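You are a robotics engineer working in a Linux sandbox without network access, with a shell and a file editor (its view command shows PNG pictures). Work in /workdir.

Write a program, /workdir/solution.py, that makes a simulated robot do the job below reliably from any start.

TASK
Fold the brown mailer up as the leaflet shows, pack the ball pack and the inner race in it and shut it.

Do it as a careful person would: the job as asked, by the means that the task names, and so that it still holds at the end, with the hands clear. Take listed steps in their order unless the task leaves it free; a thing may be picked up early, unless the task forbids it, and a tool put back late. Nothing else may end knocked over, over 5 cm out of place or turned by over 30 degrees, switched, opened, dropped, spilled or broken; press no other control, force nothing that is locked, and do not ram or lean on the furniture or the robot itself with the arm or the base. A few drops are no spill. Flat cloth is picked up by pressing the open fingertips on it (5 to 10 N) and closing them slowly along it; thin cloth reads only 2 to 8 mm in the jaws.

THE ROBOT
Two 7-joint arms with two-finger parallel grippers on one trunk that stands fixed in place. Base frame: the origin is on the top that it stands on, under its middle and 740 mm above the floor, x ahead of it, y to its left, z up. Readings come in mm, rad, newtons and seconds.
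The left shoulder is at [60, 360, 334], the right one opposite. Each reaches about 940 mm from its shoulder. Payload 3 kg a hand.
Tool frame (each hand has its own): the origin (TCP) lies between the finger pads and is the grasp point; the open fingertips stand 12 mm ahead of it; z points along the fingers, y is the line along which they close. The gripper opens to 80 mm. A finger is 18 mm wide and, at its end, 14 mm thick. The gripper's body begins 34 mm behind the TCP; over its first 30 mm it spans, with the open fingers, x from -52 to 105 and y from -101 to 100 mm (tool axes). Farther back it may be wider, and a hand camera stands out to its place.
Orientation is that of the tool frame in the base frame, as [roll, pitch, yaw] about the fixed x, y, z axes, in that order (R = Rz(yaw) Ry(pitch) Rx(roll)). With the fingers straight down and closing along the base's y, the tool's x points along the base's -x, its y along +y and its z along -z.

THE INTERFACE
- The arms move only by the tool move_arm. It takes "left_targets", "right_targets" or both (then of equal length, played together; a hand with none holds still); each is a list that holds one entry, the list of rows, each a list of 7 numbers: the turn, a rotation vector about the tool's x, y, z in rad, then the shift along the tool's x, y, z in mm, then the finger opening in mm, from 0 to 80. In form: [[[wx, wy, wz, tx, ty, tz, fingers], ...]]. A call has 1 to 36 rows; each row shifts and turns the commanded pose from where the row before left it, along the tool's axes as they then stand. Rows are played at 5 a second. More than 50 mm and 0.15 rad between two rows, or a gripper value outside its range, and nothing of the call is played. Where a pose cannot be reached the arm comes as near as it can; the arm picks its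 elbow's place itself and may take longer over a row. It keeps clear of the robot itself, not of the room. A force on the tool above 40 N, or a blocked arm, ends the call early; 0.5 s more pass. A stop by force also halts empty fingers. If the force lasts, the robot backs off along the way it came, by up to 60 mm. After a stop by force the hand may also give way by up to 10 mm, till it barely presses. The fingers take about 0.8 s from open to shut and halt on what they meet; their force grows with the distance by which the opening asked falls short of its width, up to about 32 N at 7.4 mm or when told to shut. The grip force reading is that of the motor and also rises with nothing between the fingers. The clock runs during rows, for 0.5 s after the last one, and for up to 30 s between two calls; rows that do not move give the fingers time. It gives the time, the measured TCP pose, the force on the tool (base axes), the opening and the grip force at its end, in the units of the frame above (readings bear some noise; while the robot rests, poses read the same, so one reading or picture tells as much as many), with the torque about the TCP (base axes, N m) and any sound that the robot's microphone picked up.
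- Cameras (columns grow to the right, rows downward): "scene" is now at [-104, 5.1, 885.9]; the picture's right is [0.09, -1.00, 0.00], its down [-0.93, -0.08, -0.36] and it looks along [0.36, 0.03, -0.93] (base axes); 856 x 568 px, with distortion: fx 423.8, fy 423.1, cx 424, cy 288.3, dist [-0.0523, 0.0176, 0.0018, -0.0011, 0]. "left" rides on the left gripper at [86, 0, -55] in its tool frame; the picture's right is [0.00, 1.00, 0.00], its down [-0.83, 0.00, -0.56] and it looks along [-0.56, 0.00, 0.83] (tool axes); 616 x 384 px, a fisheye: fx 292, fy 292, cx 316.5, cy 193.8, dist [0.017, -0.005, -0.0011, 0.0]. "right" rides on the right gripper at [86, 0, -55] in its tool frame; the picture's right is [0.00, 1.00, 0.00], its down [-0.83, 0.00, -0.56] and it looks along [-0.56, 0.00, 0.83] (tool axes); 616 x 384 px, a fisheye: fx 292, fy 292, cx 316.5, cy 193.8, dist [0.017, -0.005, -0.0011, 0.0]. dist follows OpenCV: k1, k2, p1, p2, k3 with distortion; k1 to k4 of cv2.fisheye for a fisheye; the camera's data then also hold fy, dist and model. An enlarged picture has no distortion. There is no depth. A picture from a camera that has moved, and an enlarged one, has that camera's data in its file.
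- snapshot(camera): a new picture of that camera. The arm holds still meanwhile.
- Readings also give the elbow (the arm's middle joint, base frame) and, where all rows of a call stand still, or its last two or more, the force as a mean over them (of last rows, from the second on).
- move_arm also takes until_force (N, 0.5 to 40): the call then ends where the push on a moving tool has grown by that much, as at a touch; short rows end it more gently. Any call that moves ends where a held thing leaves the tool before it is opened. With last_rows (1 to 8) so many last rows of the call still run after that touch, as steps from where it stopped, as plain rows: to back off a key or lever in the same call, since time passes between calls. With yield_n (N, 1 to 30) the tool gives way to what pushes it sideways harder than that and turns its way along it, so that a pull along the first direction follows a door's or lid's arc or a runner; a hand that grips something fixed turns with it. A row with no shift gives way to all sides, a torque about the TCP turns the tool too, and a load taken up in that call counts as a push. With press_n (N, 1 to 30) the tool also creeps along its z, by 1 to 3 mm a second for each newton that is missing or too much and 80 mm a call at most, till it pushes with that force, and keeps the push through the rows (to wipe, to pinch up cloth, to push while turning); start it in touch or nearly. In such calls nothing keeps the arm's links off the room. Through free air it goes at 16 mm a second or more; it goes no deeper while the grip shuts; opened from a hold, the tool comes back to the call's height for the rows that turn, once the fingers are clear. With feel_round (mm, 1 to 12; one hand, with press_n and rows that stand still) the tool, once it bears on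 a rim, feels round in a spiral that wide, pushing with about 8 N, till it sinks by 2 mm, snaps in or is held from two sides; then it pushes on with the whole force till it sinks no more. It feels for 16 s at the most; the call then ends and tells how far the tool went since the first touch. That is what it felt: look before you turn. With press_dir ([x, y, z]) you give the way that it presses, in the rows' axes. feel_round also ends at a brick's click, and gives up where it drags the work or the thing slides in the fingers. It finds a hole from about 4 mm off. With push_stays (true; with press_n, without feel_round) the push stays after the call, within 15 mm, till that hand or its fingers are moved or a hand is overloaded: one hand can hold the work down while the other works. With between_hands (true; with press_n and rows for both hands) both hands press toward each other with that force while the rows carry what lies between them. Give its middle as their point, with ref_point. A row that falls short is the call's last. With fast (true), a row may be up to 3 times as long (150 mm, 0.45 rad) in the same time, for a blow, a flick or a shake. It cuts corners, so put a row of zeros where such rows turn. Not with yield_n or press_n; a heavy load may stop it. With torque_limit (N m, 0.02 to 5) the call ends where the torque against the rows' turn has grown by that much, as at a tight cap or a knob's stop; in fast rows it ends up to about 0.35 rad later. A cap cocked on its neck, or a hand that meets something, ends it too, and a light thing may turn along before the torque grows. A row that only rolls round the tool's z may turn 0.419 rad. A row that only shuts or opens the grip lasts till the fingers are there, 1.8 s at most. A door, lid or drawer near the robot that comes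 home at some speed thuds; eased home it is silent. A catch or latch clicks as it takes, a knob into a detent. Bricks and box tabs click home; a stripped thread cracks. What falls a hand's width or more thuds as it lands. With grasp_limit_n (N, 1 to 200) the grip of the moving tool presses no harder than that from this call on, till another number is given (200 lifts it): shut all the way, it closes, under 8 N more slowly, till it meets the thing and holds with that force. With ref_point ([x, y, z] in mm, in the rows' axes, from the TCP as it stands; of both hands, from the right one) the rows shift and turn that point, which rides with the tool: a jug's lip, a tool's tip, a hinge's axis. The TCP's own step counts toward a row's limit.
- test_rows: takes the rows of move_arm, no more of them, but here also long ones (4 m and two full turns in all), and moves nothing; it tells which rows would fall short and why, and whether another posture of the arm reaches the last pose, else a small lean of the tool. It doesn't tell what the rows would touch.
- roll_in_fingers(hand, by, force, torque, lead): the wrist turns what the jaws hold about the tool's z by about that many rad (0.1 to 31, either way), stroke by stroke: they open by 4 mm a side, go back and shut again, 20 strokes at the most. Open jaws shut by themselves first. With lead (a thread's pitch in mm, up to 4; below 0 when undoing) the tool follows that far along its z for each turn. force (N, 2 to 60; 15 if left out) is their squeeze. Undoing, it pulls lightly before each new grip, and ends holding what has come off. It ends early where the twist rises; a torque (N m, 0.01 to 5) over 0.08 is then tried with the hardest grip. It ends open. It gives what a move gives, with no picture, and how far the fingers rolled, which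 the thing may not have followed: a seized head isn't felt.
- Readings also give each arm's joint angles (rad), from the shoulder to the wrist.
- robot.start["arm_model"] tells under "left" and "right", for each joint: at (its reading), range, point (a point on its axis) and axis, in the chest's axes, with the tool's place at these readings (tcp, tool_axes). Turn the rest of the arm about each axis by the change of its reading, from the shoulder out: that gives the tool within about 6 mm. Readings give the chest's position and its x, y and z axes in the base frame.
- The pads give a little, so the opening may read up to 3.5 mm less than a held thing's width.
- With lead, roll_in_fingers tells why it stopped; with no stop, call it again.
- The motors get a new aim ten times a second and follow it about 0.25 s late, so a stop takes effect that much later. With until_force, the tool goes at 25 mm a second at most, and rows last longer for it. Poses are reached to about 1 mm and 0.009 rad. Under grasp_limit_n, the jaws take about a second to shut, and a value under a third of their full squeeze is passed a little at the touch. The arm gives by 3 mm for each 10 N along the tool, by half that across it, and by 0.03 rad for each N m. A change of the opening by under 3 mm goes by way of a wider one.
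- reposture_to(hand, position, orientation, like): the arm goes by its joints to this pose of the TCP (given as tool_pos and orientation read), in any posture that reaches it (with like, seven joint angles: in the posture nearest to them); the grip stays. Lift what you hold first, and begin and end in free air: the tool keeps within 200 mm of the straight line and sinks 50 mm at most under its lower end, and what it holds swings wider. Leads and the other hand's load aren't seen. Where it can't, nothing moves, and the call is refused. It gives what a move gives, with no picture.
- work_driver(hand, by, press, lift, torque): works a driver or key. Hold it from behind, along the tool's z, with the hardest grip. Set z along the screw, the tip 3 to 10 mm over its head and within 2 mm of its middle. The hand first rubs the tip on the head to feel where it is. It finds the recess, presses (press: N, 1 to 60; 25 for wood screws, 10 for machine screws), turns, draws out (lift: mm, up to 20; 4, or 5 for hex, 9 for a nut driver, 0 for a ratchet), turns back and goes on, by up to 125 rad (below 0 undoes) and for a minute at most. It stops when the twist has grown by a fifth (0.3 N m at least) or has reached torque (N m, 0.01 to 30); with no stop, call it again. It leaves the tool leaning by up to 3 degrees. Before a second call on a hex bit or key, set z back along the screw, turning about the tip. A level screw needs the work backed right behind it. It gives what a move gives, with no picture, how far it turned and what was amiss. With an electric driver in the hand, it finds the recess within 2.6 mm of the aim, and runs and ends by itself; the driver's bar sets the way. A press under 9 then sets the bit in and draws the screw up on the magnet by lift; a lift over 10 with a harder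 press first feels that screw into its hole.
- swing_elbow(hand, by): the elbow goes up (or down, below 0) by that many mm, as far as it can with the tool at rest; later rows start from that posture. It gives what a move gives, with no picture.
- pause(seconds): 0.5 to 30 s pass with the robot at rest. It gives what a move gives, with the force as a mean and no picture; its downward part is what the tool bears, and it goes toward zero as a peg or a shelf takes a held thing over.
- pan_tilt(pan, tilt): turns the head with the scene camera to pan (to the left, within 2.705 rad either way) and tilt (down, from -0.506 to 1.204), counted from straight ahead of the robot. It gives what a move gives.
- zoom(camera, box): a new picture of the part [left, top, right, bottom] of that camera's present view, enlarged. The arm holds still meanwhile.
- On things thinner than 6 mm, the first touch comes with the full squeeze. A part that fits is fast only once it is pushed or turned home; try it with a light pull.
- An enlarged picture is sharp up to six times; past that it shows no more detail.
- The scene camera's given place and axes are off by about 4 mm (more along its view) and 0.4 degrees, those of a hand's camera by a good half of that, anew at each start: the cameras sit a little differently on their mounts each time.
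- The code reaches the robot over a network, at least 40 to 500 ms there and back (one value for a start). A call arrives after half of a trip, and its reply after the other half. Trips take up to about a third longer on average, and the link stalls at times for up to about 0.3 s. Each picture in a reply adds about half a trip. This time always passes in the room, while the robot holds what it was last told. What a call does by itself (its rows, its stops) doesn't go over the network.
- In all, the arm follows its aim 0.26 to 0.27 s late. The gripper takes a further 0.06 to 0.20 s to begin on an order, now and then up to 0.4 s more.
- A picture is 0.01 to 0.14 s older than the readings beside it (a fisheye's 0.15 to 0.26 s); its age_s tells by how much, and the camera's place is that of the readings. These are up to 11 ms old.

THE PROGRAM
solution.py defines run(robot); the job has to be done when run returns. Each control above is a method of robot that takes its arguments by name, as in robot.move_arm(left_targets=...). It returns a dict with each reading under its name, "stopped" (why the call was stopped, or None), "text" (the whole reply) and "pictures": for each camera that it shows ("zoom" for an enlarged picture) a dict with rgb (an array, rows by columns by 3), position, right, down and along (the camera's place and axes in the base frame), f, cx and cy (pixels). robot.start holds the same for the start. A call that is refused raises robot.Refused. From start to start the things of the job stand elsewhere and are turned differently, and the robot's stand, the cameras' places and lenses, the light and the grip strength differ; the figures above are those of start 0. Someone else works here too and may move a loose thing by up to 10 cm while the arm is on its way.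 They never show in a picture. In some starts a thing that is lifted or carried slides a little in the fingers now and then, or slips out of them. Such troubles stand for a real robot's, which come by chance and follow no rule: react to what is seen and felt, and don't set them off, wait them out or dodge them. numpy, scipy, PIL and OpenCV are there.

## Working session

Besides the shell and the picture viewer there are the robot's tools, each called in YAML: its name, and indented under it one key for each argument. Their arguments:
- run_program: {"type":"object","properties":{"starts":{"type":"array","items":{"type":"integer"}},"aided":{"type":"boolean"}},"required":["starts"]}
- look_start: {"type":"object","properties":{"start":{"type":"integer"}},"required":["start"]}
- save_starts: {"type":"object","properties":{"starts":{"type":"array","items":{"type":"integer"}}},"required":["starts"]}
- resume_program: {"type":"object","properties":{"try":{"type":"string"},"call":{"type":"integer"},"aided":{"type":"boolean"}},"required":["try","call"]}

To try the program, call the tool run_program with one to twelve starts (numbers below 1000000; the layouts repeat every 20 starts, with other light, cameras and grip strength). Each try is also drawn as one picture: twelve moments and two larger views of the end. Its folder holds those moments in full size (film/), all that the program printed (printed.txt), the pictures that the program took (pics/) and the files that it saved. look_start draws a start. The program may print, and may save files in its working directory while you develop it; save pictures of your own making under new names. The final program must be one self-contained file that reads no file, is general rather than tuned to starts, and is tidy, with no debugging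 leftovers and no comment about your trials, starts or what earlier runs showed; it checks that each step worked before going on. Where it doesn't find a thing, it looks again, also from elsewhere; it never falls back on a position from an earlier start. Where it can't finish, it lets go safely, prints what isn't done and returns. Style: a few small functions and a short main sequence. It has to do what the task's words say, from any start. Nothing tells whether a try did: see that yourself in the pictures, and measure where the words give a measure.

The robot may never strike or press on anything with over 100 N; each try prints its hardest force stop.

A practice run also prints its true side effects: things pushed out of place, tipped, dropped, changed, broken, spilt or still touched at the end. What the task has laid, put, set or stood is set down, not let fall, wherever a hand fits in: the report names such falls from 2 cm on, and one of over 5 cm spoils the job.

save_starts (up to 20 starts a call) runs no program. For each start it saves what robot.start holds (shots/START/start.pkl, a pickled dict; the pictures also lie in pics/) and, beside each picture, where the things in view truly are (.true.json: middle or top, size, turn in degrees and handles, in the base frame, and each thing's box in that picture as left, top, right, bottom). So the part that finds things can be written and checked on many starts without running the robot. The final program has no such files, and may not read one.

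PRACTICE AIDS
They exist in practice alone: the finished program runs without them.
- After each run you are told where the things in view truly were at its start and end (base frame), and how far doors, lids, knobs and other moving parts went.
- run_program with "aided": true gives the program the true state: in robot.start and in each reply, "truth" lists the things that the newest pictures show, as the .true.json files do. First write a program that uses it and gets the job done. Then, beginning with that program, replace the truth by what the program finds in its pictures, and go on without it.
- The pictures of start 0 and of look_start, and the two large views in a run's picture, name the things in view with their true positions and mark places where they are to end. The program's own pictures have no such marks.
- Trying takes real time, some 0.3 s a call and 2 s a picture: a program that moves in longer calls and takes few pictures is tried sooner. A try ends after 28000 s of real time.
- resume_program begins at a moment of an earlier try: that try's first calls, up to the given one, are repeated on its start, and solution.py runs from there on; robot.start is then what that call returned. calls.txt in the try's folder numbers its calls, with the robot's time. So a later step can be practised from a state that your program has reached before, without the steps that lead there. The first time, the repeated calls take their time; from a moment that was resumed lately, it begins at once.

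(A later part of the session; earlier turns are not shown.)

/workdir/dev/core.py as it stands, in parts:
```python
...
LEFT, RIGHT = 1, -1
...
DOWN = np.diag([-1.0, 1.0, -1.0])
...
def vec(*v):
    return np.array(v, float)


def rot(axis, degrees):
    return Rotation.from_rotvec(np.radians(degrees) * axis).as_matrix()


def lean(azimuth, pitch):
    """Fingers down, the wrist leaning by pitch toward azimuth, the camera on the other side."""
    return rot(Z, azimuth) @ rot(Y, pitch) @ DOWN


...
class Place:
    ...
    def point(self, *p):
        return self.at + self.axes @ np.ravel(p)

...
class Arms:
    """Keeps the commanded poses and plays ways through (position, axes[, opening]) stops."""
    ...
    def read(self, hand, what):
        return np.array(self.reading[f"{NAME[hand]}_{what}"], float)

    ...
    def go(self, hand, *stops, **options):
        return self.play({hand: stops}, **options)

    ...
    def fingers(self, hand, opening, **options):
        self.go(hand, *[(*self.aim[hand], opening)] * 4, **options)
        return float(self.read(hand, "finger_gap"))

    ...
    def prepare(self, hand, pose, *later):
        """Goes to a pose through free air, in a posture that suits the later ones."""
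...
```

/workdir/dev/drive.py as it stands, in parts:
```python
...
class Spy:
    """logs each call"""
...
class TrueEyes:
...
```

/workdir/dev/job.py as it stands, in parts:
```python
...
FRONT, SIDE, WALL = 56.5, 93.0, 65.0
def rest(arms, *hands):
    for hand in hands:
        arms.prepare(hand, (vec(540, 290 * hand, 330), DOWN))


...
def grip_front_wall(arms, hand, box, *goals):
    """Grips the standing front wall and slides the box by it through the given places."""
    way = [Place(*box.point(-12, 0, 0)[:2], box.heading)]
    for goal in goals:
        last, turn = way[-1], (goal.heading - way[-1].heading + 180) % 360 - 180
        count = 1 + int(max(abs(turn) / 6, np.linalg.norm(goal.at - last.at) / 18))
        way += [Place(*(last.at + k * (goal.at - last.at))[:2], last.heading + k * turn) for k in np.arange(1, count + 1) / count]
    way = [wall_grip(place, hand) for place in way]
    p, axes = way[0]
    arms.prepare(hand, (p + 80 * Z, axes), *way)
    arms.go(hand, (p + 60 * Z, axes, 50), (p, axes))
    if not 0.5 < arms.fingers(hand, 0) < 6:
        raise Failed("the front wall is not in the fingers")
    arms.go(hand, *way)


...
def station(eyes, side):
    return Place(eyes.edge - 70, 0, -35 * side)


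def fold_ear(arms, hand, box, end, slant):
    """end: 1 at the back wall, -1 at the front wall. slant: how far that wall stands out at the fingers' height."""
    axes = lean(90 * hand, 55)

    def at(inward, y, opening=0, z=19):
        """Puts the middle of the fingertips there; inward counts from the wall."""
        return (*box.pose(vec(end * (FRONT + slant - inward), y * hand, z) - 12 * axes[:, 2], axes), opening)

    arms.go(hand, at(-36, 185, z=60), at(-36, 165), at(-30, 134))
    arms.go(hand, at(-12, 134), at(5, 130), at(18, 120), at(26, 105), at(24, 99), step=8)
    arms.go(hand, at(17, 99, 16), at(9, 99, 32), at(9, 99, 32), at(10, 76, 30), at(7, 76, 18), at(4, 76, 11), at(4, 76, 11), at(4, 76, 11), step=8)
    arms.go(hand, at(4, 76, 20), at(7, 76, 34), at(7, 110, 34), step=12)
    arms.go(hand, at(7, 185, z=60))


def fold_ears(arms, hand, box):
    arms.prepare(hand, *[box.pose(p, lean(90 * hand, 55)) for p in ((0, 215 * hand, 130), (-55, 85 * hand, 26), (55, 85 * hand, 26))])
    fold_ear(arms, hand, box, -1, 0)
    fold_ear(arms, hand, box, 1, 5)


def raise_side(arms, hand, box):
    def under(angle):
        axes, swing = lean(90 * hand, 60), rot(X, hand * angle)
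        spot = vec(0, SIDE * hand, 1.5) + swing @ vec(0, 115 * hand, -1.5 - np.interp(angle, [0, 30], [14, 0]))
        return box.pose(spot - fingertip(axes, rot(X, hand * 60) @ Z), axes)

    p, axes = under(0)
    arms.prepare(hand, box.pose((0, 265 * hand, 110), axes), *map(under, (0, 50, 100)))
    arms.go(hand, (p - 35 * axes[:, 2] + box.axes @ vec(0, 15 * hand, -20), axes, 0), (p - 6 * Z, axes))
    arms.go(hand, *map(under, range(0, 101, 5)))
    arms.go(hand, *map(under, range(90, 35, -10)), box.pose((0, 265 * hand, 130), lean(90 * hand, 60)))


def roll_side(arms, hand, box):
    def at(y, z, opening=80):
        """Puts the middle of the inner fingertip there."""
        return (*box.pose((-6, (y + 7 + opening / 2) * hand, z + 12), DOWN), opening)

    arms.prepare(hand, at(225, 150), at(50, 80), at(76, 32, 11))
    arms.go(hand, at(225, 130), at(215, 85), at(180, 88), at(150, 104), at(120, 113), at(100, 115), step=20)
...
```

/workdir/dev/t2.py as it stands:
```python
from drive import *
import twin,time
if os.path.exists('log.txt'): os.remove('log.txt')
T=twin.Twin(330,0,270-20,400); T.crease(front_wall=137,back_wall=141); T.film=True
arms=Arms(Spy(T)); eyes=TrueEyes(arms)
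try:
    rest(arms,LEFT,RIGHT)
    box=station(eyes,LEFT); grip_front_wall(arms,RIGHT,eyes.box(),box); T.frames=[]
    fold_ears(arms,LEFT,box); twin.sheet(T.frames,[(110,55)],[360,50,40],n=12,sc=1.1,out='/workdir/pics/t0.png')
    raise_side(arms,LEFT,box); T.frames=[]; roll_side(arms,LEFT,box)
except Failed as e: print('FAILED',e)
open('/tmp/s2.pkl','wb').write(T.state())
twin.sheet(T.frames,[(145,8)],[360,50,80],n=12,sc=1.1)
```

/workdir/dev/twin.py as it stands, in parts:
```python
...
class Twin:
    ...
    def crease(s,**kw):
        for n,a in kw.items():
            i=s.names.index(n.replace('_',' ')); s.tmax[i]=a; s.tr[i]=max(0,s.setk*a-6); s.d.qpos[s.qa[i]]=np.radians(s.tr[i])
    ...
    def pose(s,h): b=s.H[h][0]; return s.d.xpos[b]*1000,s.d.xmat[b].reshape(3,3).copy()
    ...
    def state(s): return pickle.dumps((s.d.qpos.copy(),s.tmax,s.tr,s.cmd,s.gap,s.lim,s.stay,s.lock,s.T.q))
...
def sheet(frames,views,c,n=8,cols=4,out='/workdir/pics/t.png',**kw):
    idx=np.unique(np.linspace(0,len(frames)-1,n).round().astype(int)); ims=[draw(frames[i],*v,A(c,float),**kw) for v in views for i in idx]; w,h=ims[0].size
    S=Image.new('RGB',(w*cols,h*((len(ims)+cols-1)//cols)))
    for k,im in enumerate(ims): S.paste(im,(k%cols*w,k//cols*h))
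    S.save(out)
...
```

View /workdir/pics/leaflet.png

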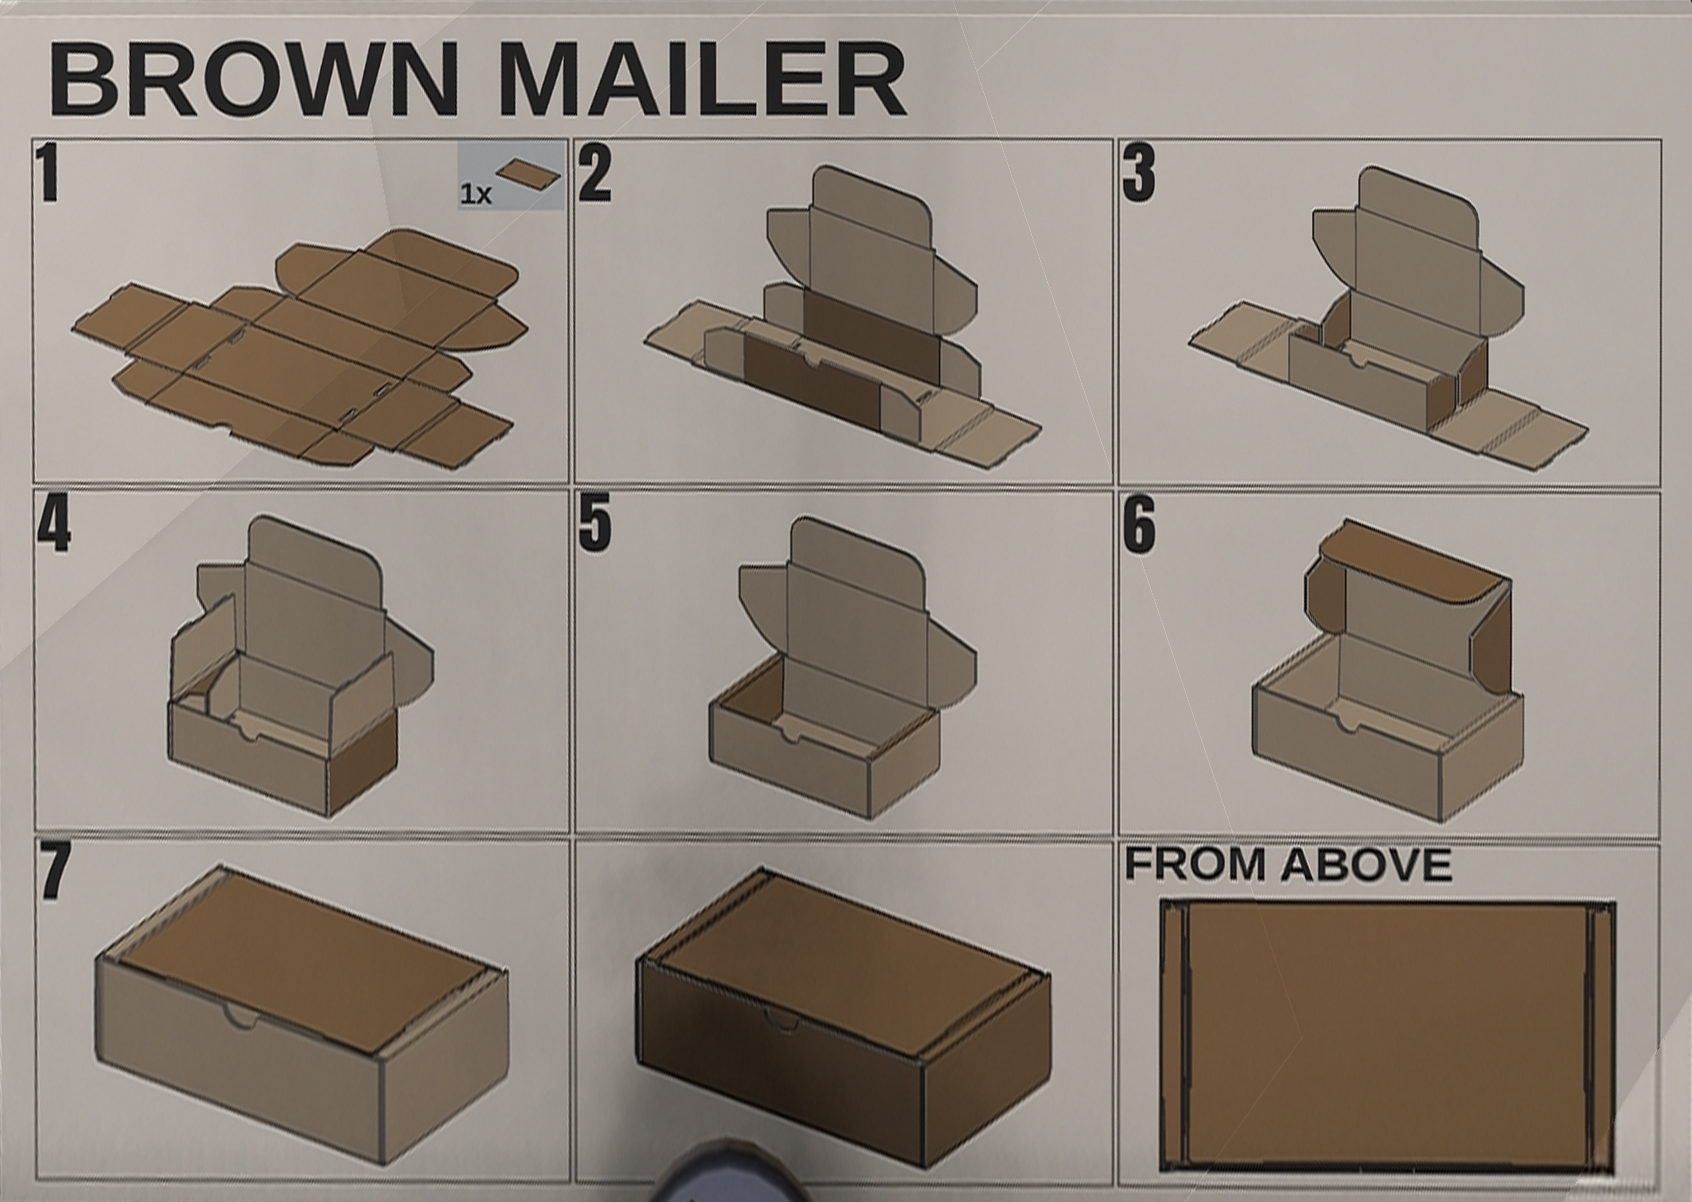

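View /workdir/runs/025_start0/film/11_123s.png

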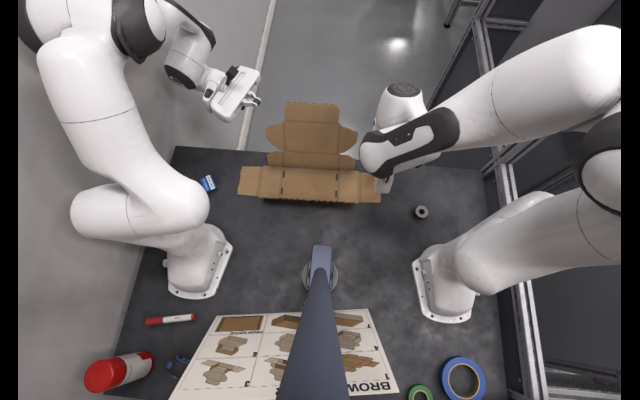

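View /workdir/runs/025_start0/pics/059_scene.png

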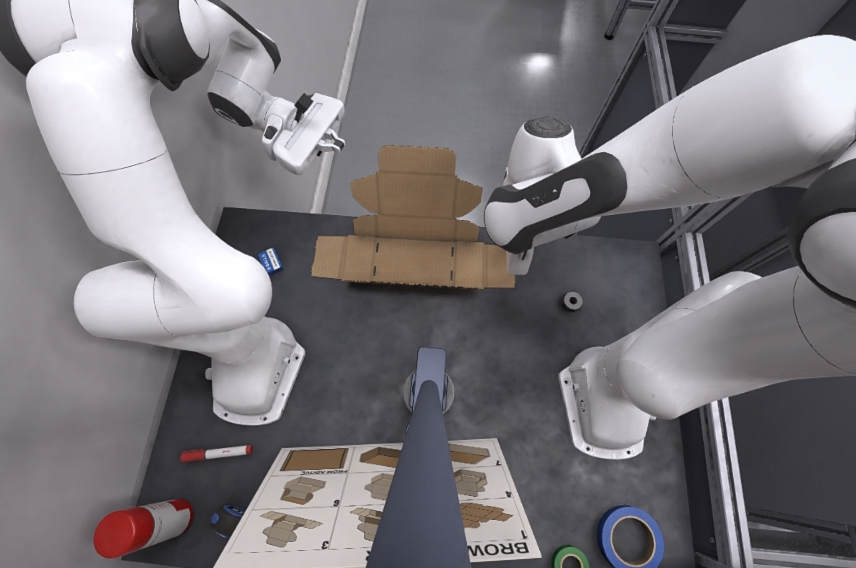

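```bash
cd /workdir/dev; python - <<'E'
import re
s=open('job.py').read()
s=s.replace("""    arms.prepare(hand, (p + 80 * Z, axes), *way)
    arms.go(hand, (p + 60 * Z, axes, 50), (p, axes))""","""    arms.prepare(hand, (p + 210 * Z, axes), *way)
    arms.go(hand, (p + 60 * Z, axes, 50), (p, axes))""")
open('job.py','w').write(s)
E
time python t2.py; cut -c1-250 log.txt
```

```text
  [hits] fold_ears:144/fold_ear:136 {('left back ear/0', 'Hleft body'): 9.5}
  [hits] fold_ears:144/fold_ear:137 {('left back ear/0', 'Hleft body'): 10.2}
  [hits] fold_ears:145/fold_ear:135 {('left lid wing/0', 'Hleft camera'): 16.6}
  [hits] fold_ears:145/fold_ear:136 {('left lid wing/0', 'Hleft camera'): 17.2, ('left inner wall/0', 'Hleft blackbox'): 18.1, ('lid/0', 'Hright body'): 18.8}
  [hits] fold_ears:145/fold_ear:137 {('left lid wing/0', 'Hleft body'): 21.3}
  [hits] fold_ears:145/fold_ear:138 {('left lid wing/0', 'Hleft body'): 22.8}
  [hits] raise_side:156 {('table', 'Hleft body'): 26.9}
  [hits] raise_side:157 {('table', 'Hleft body'): 27.6}
  [arm] roll_side:168 {'l arms': 6} {'l': [0.6, 0.3, 0.1, 2.6, -0.1, 0.2, 0.2]}
  [click left]
  [arm] roll_side:169 {'l arms': 6} {'l': [0.6, 0.3, 0.1, 2.6, -0.1, 0.2, 0.2]}
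  [arm] roll_side:170 {'l arms': 9} {'l': [0.6, 0.3, 0.1, 2.6, -0.1, 0.2, 0.2]}
  [arm] roll_side:171 {'l arms': 10} {'l': [0.6, 0.0, 0.2, 2.6, -0.0, 0.5, 0.1]}
1 0 repo rest:8 l p[540,290,330] F[0,0,0] g80.0 q[0.1,-0.2,-0.0,2.3,-0.0,1.0,0.1]  | F74 B73 @330,0,2 y250 t0
2 1 repo rest:8 r p[540,-290,330] F[0,0,0] g80.0 q[0.1,-0.2,-0.0,2.3,-0.0,1.0,0.1]  | F74 B73 @330,0,2 y250 t0
3 1 snap    | F74 B73 @330,0,2 y250 t0
4 1 repo grip_front_w:85 r p[251,-16,260] F[0,0,0] g80.0 q[0.7,-0.5,0.4,2.8,0.4,0.7,-0.4]  | F74 B74 @330,-0,2 y250 t0
5 3 move grip_front_w:86 r p[251,-16,50] F[0,0,0] g50.0 q[0.9,0.3,0.0,2.8,-0.4,-0.1,0.1]  | F74 B73 @330,0,2 y250 t0
6 4 move grip_front_w:87 r p[251,-16,50] F[0,0,0] g2.8 q[0.9,0.3,0.0,2.8,-0.4,-0.1,0.1]  | F90 B74 @319,4,2 y250 t0
7 5 move grip_front_w:89 r p[260,-2,50] F[0,0,0] g2.9 q[1.1,0.3,-0.1,2.8,-0.3,-0.1,0.3]  | F90 B73 @330,-0,2 y235 t0
8 5 repo fold_ears:143 l p[453,176,130] F[0,0,0] g80.0 q[0.1,0.3,0.0,2.3,0.9,1.2,0.5]  | F90 B73 @330,-0,2 y235 t0
9 7 move fold_ear:135 l p[342,167,26] F[0,0,0] g0.0 q[0.2,0.4,0.1,2.5,1.1,1.0,0.2]  | F89 B73 @330,-0,2 y235 t0
10 10 move fold_ear:136 l p[366,108,26] F[1,2,0] g-0.0 q[0.2,0.5,0.1,2.4,1.2,1.0,0.3]  | F89 B71 lfe82 @329,-1,2 y235 t1
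11 13 move fold_ear:137 l p[336,101,26] F[1,1,0] g11.5 q[0.2,0.5,0.2,2.5,1.2,0.9,0.2]  | F89 B73 lfe152 @329,-1,2 y235 t1
12 14 move fold_ear:138 l p[358,127,26] F[0,0,0] g34.0 q[0.2,0.5,0.1,2.5,1.1,1.0,0.2]  | F89 B73 lfe83 @329,-1,2 y235 t1
13 15 move fold_ear:139 l p[401,188,67] F[0,0,0] g-0.0 q[0.1,0.4,0.0,2.4,0.9,1.1,0.3]  | F89 B73 lfe83 @329,-1,3 y235 t1
14 17 move fold_ear:135 l p[489,67,28] F[6,5,7] g0.0 q[0.2,0.7,0.1,2.0,1.0,1.1,0.5]  | F89 B76 lfe83 @328,-6,3 y232 t1
15 20 move fold_ear:136 l p[423,68,26] F[0,0,0] g0.0 q[0.2,0.6,0.2,2.2,1.1,1.0,0.4]  | F88 B61 lfe83 @327,-4,4 y234 t2
16 23 move fold_ear:137 l p[426,38,26] F[0,1,0] g11.0 q[0.3,0.6,0.2,2.2,1.1,1.0,0.4]  | F88 B20 lfe83 @327,-5,4 y234 t2
17 24 move fold_ear:138 l p[443,67,26] F[0,0,1] g34.0 q[0.2,0.6,0.1,2.2,1.1,1.0,0.4]  | F87 B27 lfe83 lbe-4 @327,-5,4 y234 t2
18 25 move fold_ear:139 l p[486,128,67] F[0,0,0] g-0.0 q[0.2,0.6,0.1,2.1,0.9,1.2,0.5]  | F87 B39 lfe83 @327,-5,4 y234 t2
19 26 repo raise_side:155 l p[482,217,110] F[0,0,0] g0.0 q[0.1,0.6,0.0,1.9,0.4,1.6,0.3]  | F87 B40 lfe83 @327,-5,4 y234 t3
20 28 move raise_side:156 l p[461,186,-19] F[17,12,2] g-0.0 q[0.1,0.8,0.1,2.1,0.9,1.2,0.3]  | F87 B39 lfe83 @327,-5,4 y234 t3
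21 32 move raise_side:157 l p[381,73,114] F[1,1,0] g-0.0 q[0.2,0.3,0.2,2.4,1.1,1.1,0.4]  | F88 B31 lfe89 lo88 lt19 @328,-4,8 y234 t3
22 35 move raise_side:158 l p[482,217,130] F[0,0,0] g0.0 q[0.0,0.4,0.0,2.2,0.8,1.4,0.4]  | F87 B31 lfe83 lo45 lt13 @327,-5,6 y234 t3
23 35 repo roll_side:166 l p[481,226,162] F[0,0,0] g-0.0 q[0.3,-0.0,-0.0,2.6,-0.0,0.6,-0.3]  | F87 B31 lfe83 lo45 lt13 @327,-5,6 y234 t3
24 38 move roll_side:167 l p[409,124,127] F[1,0,0] g79.9 q[0.5,0.0,0.1,2.7,-0.0,0.4,-0.0]  | F86 B31 lfe88 lo79 lt20 li3 @326,-5,5 y234 t4
25 42 move roll_side:168 l p[374,73,45] F[-2,-3,2] g36.4 q[0.6,0.3,0.1,2.6,-0.1,0.2,0.2]  | F88 B31 lfe89 lo89 lt92 li68 @326,-5,5 y234 t3
26 44 move roll_side:169 l p[375,75,44] F[-4,-5,1] g11.8 q[0.6,0.3,0.1,2.6,-0.1,0.2,0.2]  | F88 B31 lfe89 lo89 lt90 li90 @327,-3,5 y235 t3
27 45 move roll_side:170 l p[375,75,45] F[-4,-4,2] g9.5 q[0.6,0.3,0.1,2.6,-0.1,0.2,0.2]  | F88 B31 lfe89 lo90 lt90 li90 @328,-2,4 y235 t2
28 46 move roll_side:171 l p[376,76,142] F[0,0,0] g40.0 q[0.6,0.0,0.2,2.6,-0.0,0.5,0.1]  | F88 B31 lfe89 lo90 lt90 li90 @328,-2,4 y235 t2
real	0m45.015s
user	0m44.296s
sys	0m0.341s
```

View /workdir/pics/t0.png

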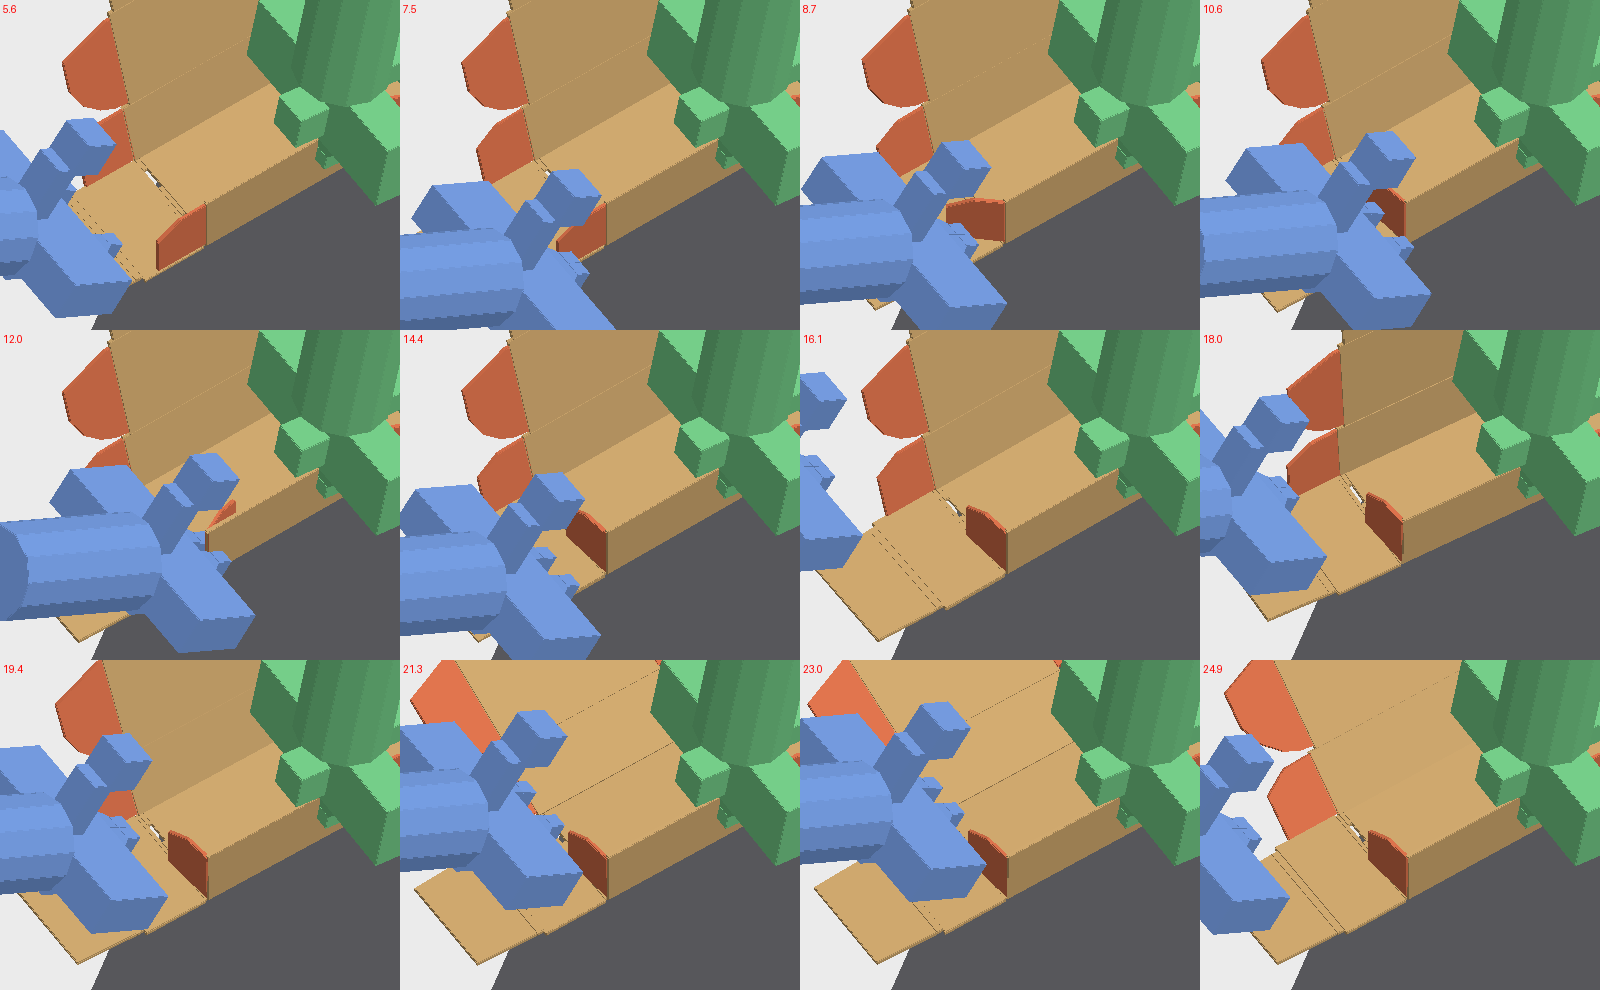

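```bash
cd /workdir/dev; python - <<'E'
s=open('job.py').read()
s=s[:s.index('def fold_ear(')]
s+='''def fold_ear(arms, hand, box, end, slant):
    """end: 1 at the back wall, -1 at the front wall. slant: how many degrees that wall leans outward."""
    axes, out = lean(90 * hand, 70), np.tan(np.radians(slant))

    def at(inward, y, opening=0):
        """Puts the middle of the fingertips there; inward counts from the wall."""
        return (*box.pose(vec(end * (FRONT + 38 * out - inward), y * hand, 39) - 12 * axes[:, 2], axes), opening)

    gap = 11 + 14 * out
    arms.go(hand, at(-32, 190), at(-32, 165), at(-28, 130))
    arms.go(hand, at(-10, 130), at(8, 128), at(22, 118), at(28, 104), at(26, 97), step=8)
    arms.go(hand, at(17, 98, 18), at(8, 98, 38), at(8, 98, 38), at(8, 72, 34), at(6, 72, 22), *[at(3, 72, gap)] * 3, step=8)
    arms.go(hand, at(4, 72, 24), at(6, 72, 38), at(6, 110, 38), step=12)
    arms.go(hand, at(6, 190))


def fold_ears(arms, hand, box, slant):
    arms.prepare(hand, *[box.pose(p, lean(90 * hand, 70)) for p in ((-70, 215 * hand, 150), (-55, 85 * hand, 43), (70, 85 * hand, 43))])
    fold_ear(arms, hand, box, -1, 0)
    fold_ear(arms, hand, box, 1, slant)


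def roll_side(arms, hand, box):
    def at(y, z, tilt=0, opening=80):
        """Puts the middle of the inner fingertip there."""
        axes = rot(X, -hand * tilt) @ DOWN
        return (*box.pose(vec(-6, y * hand, z) - axes @ vec(0, -(7 + opening / 2) * hand, 12), axes), opening)

    def under(angle):
        spot = vec(0, SIDE, 1.5) + rot(X, angle) @ vec(0, np.interp(angle, [0, 90], [122, 112]), -9)
        return at(*spot[1:], np.interp(angle, [0, 30, 85], [58, 58, 0]), np.interp(angle, [50, 90], [0, 80]))

    arms.prepare(hand, at(270, 110, 58, 0), under(0), under(45), under(90), at(50, 80), at(76, 32, 0, 11))
    arms.go(hand, at(255, -14, 58, 0), at(215, -14, 58, 0))
    arms.go(hand, *map(under, range(0, 91, 5)))
    arms.go(hand, at(85, 113), at(70, 105), at(58, 92), at(52, 78), at(50, 64), at(52, 50, 0, 70), at(56, 38, 0, 50), at(60, 32, 0, 36), step=7)
    arms.go(hand, at(66, 32, 0, 23), at(72, 32, 0, 16), at(76, 32, 0, 11), step=3)
    arms.fingers(hand, 0)
    arms.go(hand, at(62, 32, 0, 40), at(62, 32, 0, 40), at(62, 130, 0, 40))
'''
open('job.py','w').write(s)
E
cat > t2.py <<'E'
from drive import *
import twin,time
if os.path.exists('log.txt'): os.remove('log.txt')
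T=twin.Twin(330,0,270-20,400); T.crease(front_wall=131,back_wall=130); T.film=True
arms=Arms(Spy(T)); eyes=TrueEyes(arms)
try:
    rest(arms,LEFT,RIGHT)
    box=station(eyes,LEFT); grip_front_wall(arms,RIGHT,eyes.box(),box); T.frames=[]
    fold_ears(arms,LEFT,box,24); twin.sheet(T.frames,[(190,60)],[360,50,40],n=12,sc=1.1,out='/workdir/pics/t0.png')
    open('/tmp/s1.pkl','wb').write(T.state())
    T.frames=[]; roll_side(arms,LEFT,box)
except Failed as e: print('FAILED',e)
open('/tmp/s2.pkl','wb').write(T.state())
twin.sheet(T.frames,[(145,8)],[360,50,80],n=12,sc=0.9)
E
time python t2.py; cut -c1-250 log.txt | tail -n +7
```

```text
  [hits] fold_ears:146/fold_ear:137 {('lid/0', 'Hright body'): 18.8, ('left lid wing/0', 'Hleft camera'): 19.4}
  [hits] fold_ears:146/fold_ear:138 {('left lid wing/0', 'Hleft camera'): 20.3, ('lid/0', 'Hright body'): 20.3}
  [hits] fold_ears:146/fold_ear:139 {('left lid wing/0', 'Hleft camera'): 23.4}
  [hits] roll_side:160 {('table', 'Hleft camera'): 27.6}
  [hits] roll_side:161 {('table', 'Hleft camera'): 28.2}
  [arm] roll_side:162 {'l arms': 14} {'l': [0.6, 0.2, 0.1, 2.6, -0.1, 0.3, 0.2]}
FAILED stopped: left hand force passed its limit at 40 N
7 5 move grip_front_w:89 r p[260,-2,50] F[0,0,0] g2.9 q[1.1,0.3,-0.1,2.8,-0.3,-0.1,0.3]  | F89 B66 @330,-0,2 y235 t1
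8 5 repo fold_ears:144 l p[396,216,150] F[0,0,0] g80.0 q[-0.0,0.3,-0.0,2.4,0.9,1.5,0.3]  | F89 B66 @330,-0,2 y235 t1
9 7 move fold_ear:136 l p[342,164,43] F[0,0,0] g0.0 q[0.0,0.5,0.1,2.5,1.0,1.3,0.2]  | F89 B66 @330,-0,2 y235 t1
10 10 move fold_ear:137 l p[367,107,43] F[1,1,0] g-0.0 q[0.1,0.6,0.2,2.4,1.1,1.2,0.2]  | F89 B66 lfe83 @330,-1,2 y235 t1
11 13 move fold_ear:138 l p[334,99,43] F[2,0,0] g11.4 q[0.1,0.6,0.2,2.4,1.2,1.2,0.2]  | F88 B66 lfe155 @329,-1,3 y235 t1
12 15 move fold_ear:139 l p[358,128,43] F[0,0,0] g38.0 q[0.1,0.6,0.1,2.4,1.1,1.2,0.2]  | F88 B66 lfe85 @329,-1,3 y235 t2
13 16 move fold_ear:140 l p[404,194,43] F[0,0,0] g-0.0 q[0.0,0.6,0.0,2.3,0.9,1.3,0.2]  | F88 B66 lfe85 @329,-1,3 y235 t2
14 17 move fold_ear:136 l p[494,58,43] F[0,0,0] g-0.0 q[0.1,0.8,0.2,1.9,1.0,1.3,0.5]  | F88 B66 lfe85 @329,-1,4 y235 t2
15 20 move fold_ear:137 l p[435,65,45] F[14,10,7] g-0.0 q[0.1,0.7,0.2,2.1,1.1,1.2,0.4]  | F87 B95 lfe85 lbe55 lo-4 lw7 @327,-5,5 y233 t2
16 23 move fold_ear:138 l p[437,29,44] F[5,5,3] g17.2 q[0.2,0.7,0.2,2.1,1.1,1.2,0.4]  | F88 B85 L3 lfe85 lbe79 lw36 @322,-18,4 y224 t3
17 25 move fold_ear:139 l p[455,61,43] F[0,0,0] g38.0 q[0.1,0.7,0.2,2.1,1.1,1.3,0.4]  | F87 B69 lfe85 lbe57 lw16 @324,-8,4 y233 t3
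18 26 move fold_ear:140 l p[501,126,43] F[0,0,0] g-0.0 q[0.1,0.8,0.1,1.9,1.0,1.4,0.4]  | F86 B66 lfe85 lbe43 lw16 @324,-9,4 y233 t3
19 27 repo roll_side:159 l p[488,236,110] F[0,0,0] g-0.0 q[-0.0,0.5,0.0,2.2,0.8,1.4,-1.1]  | F86 B66 lfe85 lbe43 lw16 @324,-9,5 y233 t3
20 28 move roll_side:160 l p[459,193,-13] F[11,6,1] g0.0 q[0.0,0.7,0.1,2.1,0.9,1.1,-1.3]  | F86 B65 lfe85 lbe43 lw16 @324,-9,5 y233 t4
21 33 move roll_side:161 l p[411,126,126] F[1,1,2] g79.8 q[0.5,0.0,0.1,2.7,-0.0,0.4,-0.0]  | F86 B45 lfe88 lbe84 lo82 lt6 li6 lw16 @324,-9,5 y233 t4
22 36 move roll_side:162 l p[379,83,84] F[1,0,6] g73.3 q[0.6,0.2,0.1,2.6,-0.1,0.3,0.2] stopped: left hand force passed its limit at 40 N | F88 B57 lfe90 lbe111 lo90 lt64 li23 lw16 @323,-10,5 y233 t2
real	0m24.556s
user	0m24.186s
sys	0m0.299s
```

```bash
cd /workdir/dev; python - <<'E'
s=open('job.py').read()
s=s[:s.index('def fold_ear(')]
s+='''def fold_ear(arms, hand, box, end, slant):
    """end: 1 at the back wall, -1 at the front wall. slant: how many degrees that wall leans outward."""
    axes, out = lean(90 * hand, 70), 38 * np.tan(np.radians(slant))

    def at(inward, y, opening=0):
        """Puts the middle of the fingertips there; inward counts from the wall's foot."""
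        return (*box.pose(vec(end * (FRONT - inward), y * hand, 39) - 12 * axes[:, 2], axes), opening)

    gap = 11 + out / 3
    arms.go(hand, at(-30 - out, 190), at(-30 - out, 160), at(-28 - out, 129))
    arms.go(hand, at(0, 129), at(33, 126), at(36, 110), at(35, 97), step=9)
    arms.go(hand, at(22 - out / 2, 98, 18), at(8 - out, 98, 40), at(8 - out, 98, 40), at(8 - out, 72, 36), at(6 - out, 72, 22),
            *[at(3 - out, 72, gap)] * 3, step=8)
    arms.go(hand, at(4 - out, 72, 24), at(6 - out, 72, 38), at(6 - out, 110, 38), step=12)
    arms.go(hand, at(6 - out, 190))


def fold_ears(arms, hand, box, slant):
    arms.prepare(hand, *[box.pose(p, lean(90 * hand, 70)) for p in ((-70, 215 * hand, 150), (-55, 85 * hand, 43), (70, 85 * hand, 43))])
    fold_ear(arms, hand, box, -1, 0)
    fold_ear(arms, hand, box, 1, slant)


def roll_side(arms, hand, box):
    def at(y, z, tilt=0, opening=80):
        """Puts the middle of the inner fingertip there."""
        axes = rot(X, -hand * tilt) @ DOWN
        return (*box.pose(vec(-6, y * hand, z) - axes @ vec(0, -(7 + opening / 2) * hand, 12), axes), opening)

    def under(angle):
        spot = vec(0, SIDE, 1.5) + rot(X, angle) @ vec(0, np.interp(angle, [30, 90], [128, 112]), -9)
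        return at(*spot[1:], np.interp(angle, [0, 50, 95], [50, 50, 0]), np.interp(angle, [50, 90], [0, 80]))

    arms.prepare(hand, at(270, 110, 50, 0), under(0), under(45), under(90), at(50, 80), at(76, 32, 0, 11))
    arms.go(hand, at(255, -11, 50, 0), at(223, -11, 50, 0))
    arms.go(hand, *map(under, range(0, 96, 5)))
    arms.go(hand, at(85, 113), at(70, 105), at(58, 92), at(52, 78), at(50, 64), at(52, 50, 0, 70), at(56, 38, 0, 50), at(60, 32, 0, 36), step=7)
    arms.go(hand, at(66, 32, 0, 23), at(72, 32, 0, 16), at(76, 32, 0, 11), step=3)
    arms.fingers(hand, 0)
    arms.go(hand, at(62, 32, 0, 40), at(62, 32, 0, 40), at(62, 130, 0, 40))
'''
open('job.py','w').write(s)
E
time python t2.py; cut -c1-250 log.txt | tail -n +7
```

```text
  [hits] fold_ears:147/fold_ear:137 {('lid/0', 'Hright body'): 18.4}
  [arm] roll_side:163 {'l arms': 13} {'l': [0.6, 0.2, 0.1, 2.6, -0.1, 0.3, 0.2]}
FAILED stopped: left hand force passed its limit at 40 N
7 5 move grip_front_w:89 r p[260,-2,50] F[0,0,0] g2.9 q[1.1,0.3,-0.1,2.8,-0.3,-0.1,0.3]  | F89 B66 @330,-0,2 y235 t1
8 5 repo fold_ears:145 l p[396,216,150] F[0,0,0] g80.0 q[-0.0,0.3,-0.0,2.4,0.9,1.5,0.3]  | F89 B66 @330,-0,2 y235 t1
9 7 move fold_ear:136 l p[341,163,43] F[0,0,0] g0.0 q[0.0,0.5,0.1,2.5,1.0,1.2,0.2]  | F89 B66 @330,-0,2 y235 t1
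10 10 move fold_ear:137 l p[375,101,43] F[1,1,0] g0.0 q[0.1,0.6,0.2,2.3,1.1,1.2,0.2]  | F89 B66 lfe84 @330,-1,2 y235 t1
11 13 move fold_ear:138 l p[334,99,43] F[2,0,0] g11.4 q[0.1,0.6,0.2,2.4,1.2,1.2,0.2]  | F89 B66 lfe155 @329,-1,3 y235 t1
12 15 move fold_ear:140 l p[358,128,43] F[0,0,0] g38.0 q[0.1,0.6,0.1,2.4,1.1,1.2,0.2]  | F88 B66 lfe85 @329,-1,3 y235 t2
13 16 move fold_ear:141 l p[404,194,43] F[0,0,0] g-0.0 q[0.0,0.6,0.0,2.3,0.9,1.3,0.2]  | F88 B66 lfe85 @329,-1,3 y235 t2
14 17 move fold_ear:136 l p[494,57,43] F[0,0,0] g-0.0 q[0.1,0.8,0.2,1.9,1.0,1.3,0.5]  | F88 B66 lfe85 @329,-1,4 y235 t2
15 21 move fold_ear:137 l p[410,77,43] F[0,1,0] g-0.0 q[0.1,0.7,0.2,2.2,1.1,1.2,0.3]  | F87 B64 lfe85 lbe84 @329,-2,4 y235 t3
16 24 move fold_ear:138 l p[436,29,43] F[4,4,0] g16.7 q[0.2,0.7,0.2,2.1,1.1,1.2,0.4]  | F88 B67 lfe85 lbe97 @326,-11,4 y228 t3
17 26 move fold_ear:140 l p[455,61,43] F[0,0,0] g38.0 q[0.1,0.7,0.2,2.1,1.1,1.3,0.4]  | F86 B63 lfe85 lbe63 @327,-5,5 y234 t3
18 27 move fold_ear:141 l p[501,126,43] F[0,0,0] g-0.0 q[0.1,0.8,0.1,1.9,1.0,1.4,0.4]  | F86 B61 lfe85 lbe51 @327,-5,5 y234 t3
19 27 repo roll_side:160 l p[488,236,112] F[0,0,0] g-0.0 q[0.0,0.4,0.0,2.2,0.7,1.2,-1.1]  | F86 B61 lfe85 lbe51 @327,-5,5 y234 t4
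20 29 move roll_side:161 l p[461,197,-9] F[0,0,0] g0.0 q[0.1,0.7,0.1,2.2,0.9,1.0,-1.3]  | F85 B61 lfe85 lbe51 @327,-5,5 y234 t4
21 33 move roll_side:162 l p[405,118,126] F[1,1,1] g79.9 q[0.5,0.0,0.1,2.7,-0.0,0.4,0.0]  | F86 B53 lfe89 lbe89 lo89 lt6 li5 @328,-4,7 y234 t4
22 37 move roll_side:163 l p[380,83,82] F[1,0,7] g73.3 q[0.6,0.2,0.1,2.6,-0.1,0.3,0.2] stopped: left hand force passed its limit at 40 N | F88 B58 lfe89 lbe98 lo90 lt37 li59 @326,-7,6 y234 t3
real	0m24.399s
user	0m24.219s
sys	0m0.220s
```

View /workdir/pics/t.png

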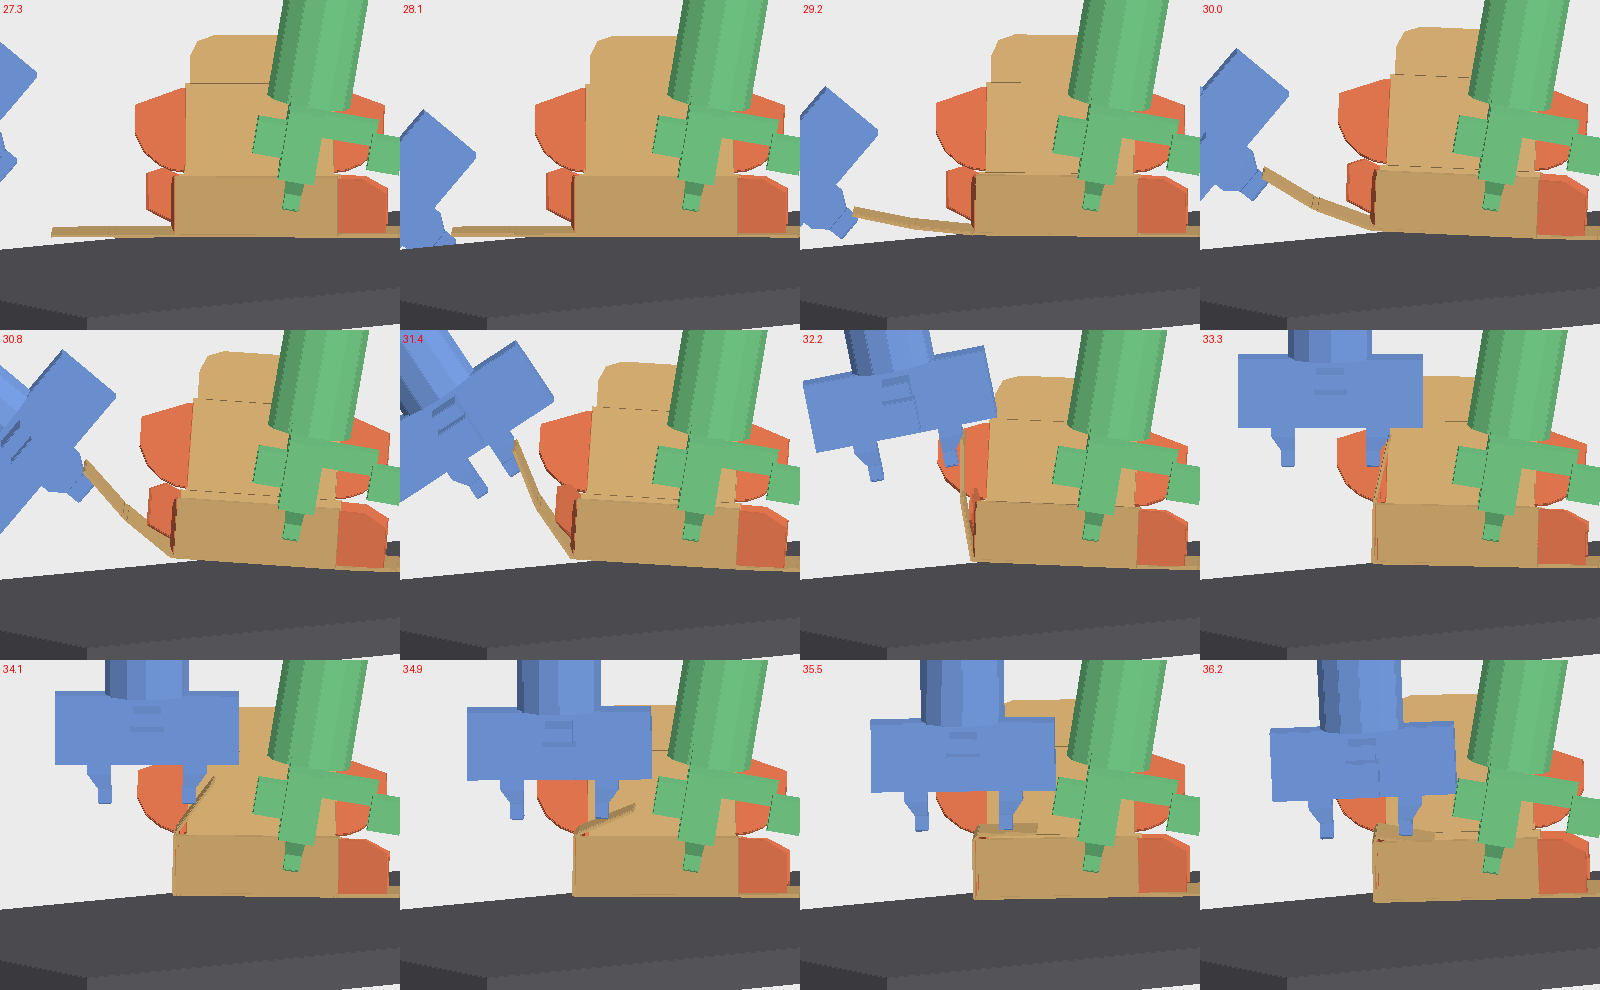

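```bash
cd /workdir/dev; cat > t3.py <<'E'
from drive import *
import twin,time
if os.path.exists('log.txt'): os.remove('log.txt')
T=twin.Twin(330,0,270-35,400); T.crease(front_wall=131,back_wall=130,left_front_ear=155); T.film=True
arms=Arms(Spy(T)); eyes=TrueEyes(arms)
try:
    rest(arms,LEFT,RIGHT)
    box=station(eyes,LEFT); grip_front_wall(arms,RIGHT,eyes.box(),box); 
    arms.prepare(LEFT,box.pose((70,215,150),lean(90,70)));T.frames=[]
    fold_ear(arms,LEFT,box,1,24)
except Failed as e: print('FAILED',e)
fr=[f for f in T.frames][22:48]
twin.sheet(fr,[(-35-50,50),(55,5)],box.point(50,80,40),n=8,sc=2.2)
E
time python t3.py; cut -c1-250 log.txt | tail -n +7
```

```text
  [hits] fold_ear:137 {('lid/0', 'Hright body'): 7.4}
7 5 move grip_front_w:89 r p[260,-2,50] F[0,0,0] g2.9 q[0.8,0.3,0.0,2.7,-1.1,-0.0,1.0]  | F89 B65 lfe85 @330,-0,2 y235 t0
8 5 repo  l p[511,136,150] F[0,0,0] g80.0 q[0.1,0.5,0.0,2.0,1.0,1.5,0.5]  | F89 B66 lfe85 @330,-0,2 y235 t1
9 7 move fold_ear:136 l p[494,57,43] F[0,0,0] g0.0 q[0.2,0.8,0.1,1.9,1.1,1.3,0.4]  | F89 B66 lfe85 @330,-0,2 y235 t1
10 10 move fold_ear:137 l p[410,77,43] F[1,1,0] g0.0 q[0.2,0.6,0.1,2.2,1.1,1.3,0.3]  | F88 B64 lfe85 lbe84 @330,-1,3 y235 t1
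11 13 move fold_ear:138 l p[437,29,43] F[4,4,0] g16.7 q[0.3,0.7,0.1,2.1,1.2,1.3,0.4]  | F89 B68 lfe85 lbe98 @327,-10,3 y228 t2
12 15 move fold_ear:140 l p[455,61,43] F[0,0,0] g38.0 q[0.2,0.7,0.1,2.1,1.1,1.3,0.4]  | F88 B64 lfe85 lbe64 @328,-4,4 y234 t2
13 16 move fold_ear:141 l p[501,126,43] F[0,0,0] g-0.0 q[0.1,0.8,0.0,1.9,1.0,1.4,0.4]  | F87 B61 lfe85 lbe51 @328,-4,4 y234 t2
real	0m11.324s
user	0m11.401s
sys	0m0.116s
```

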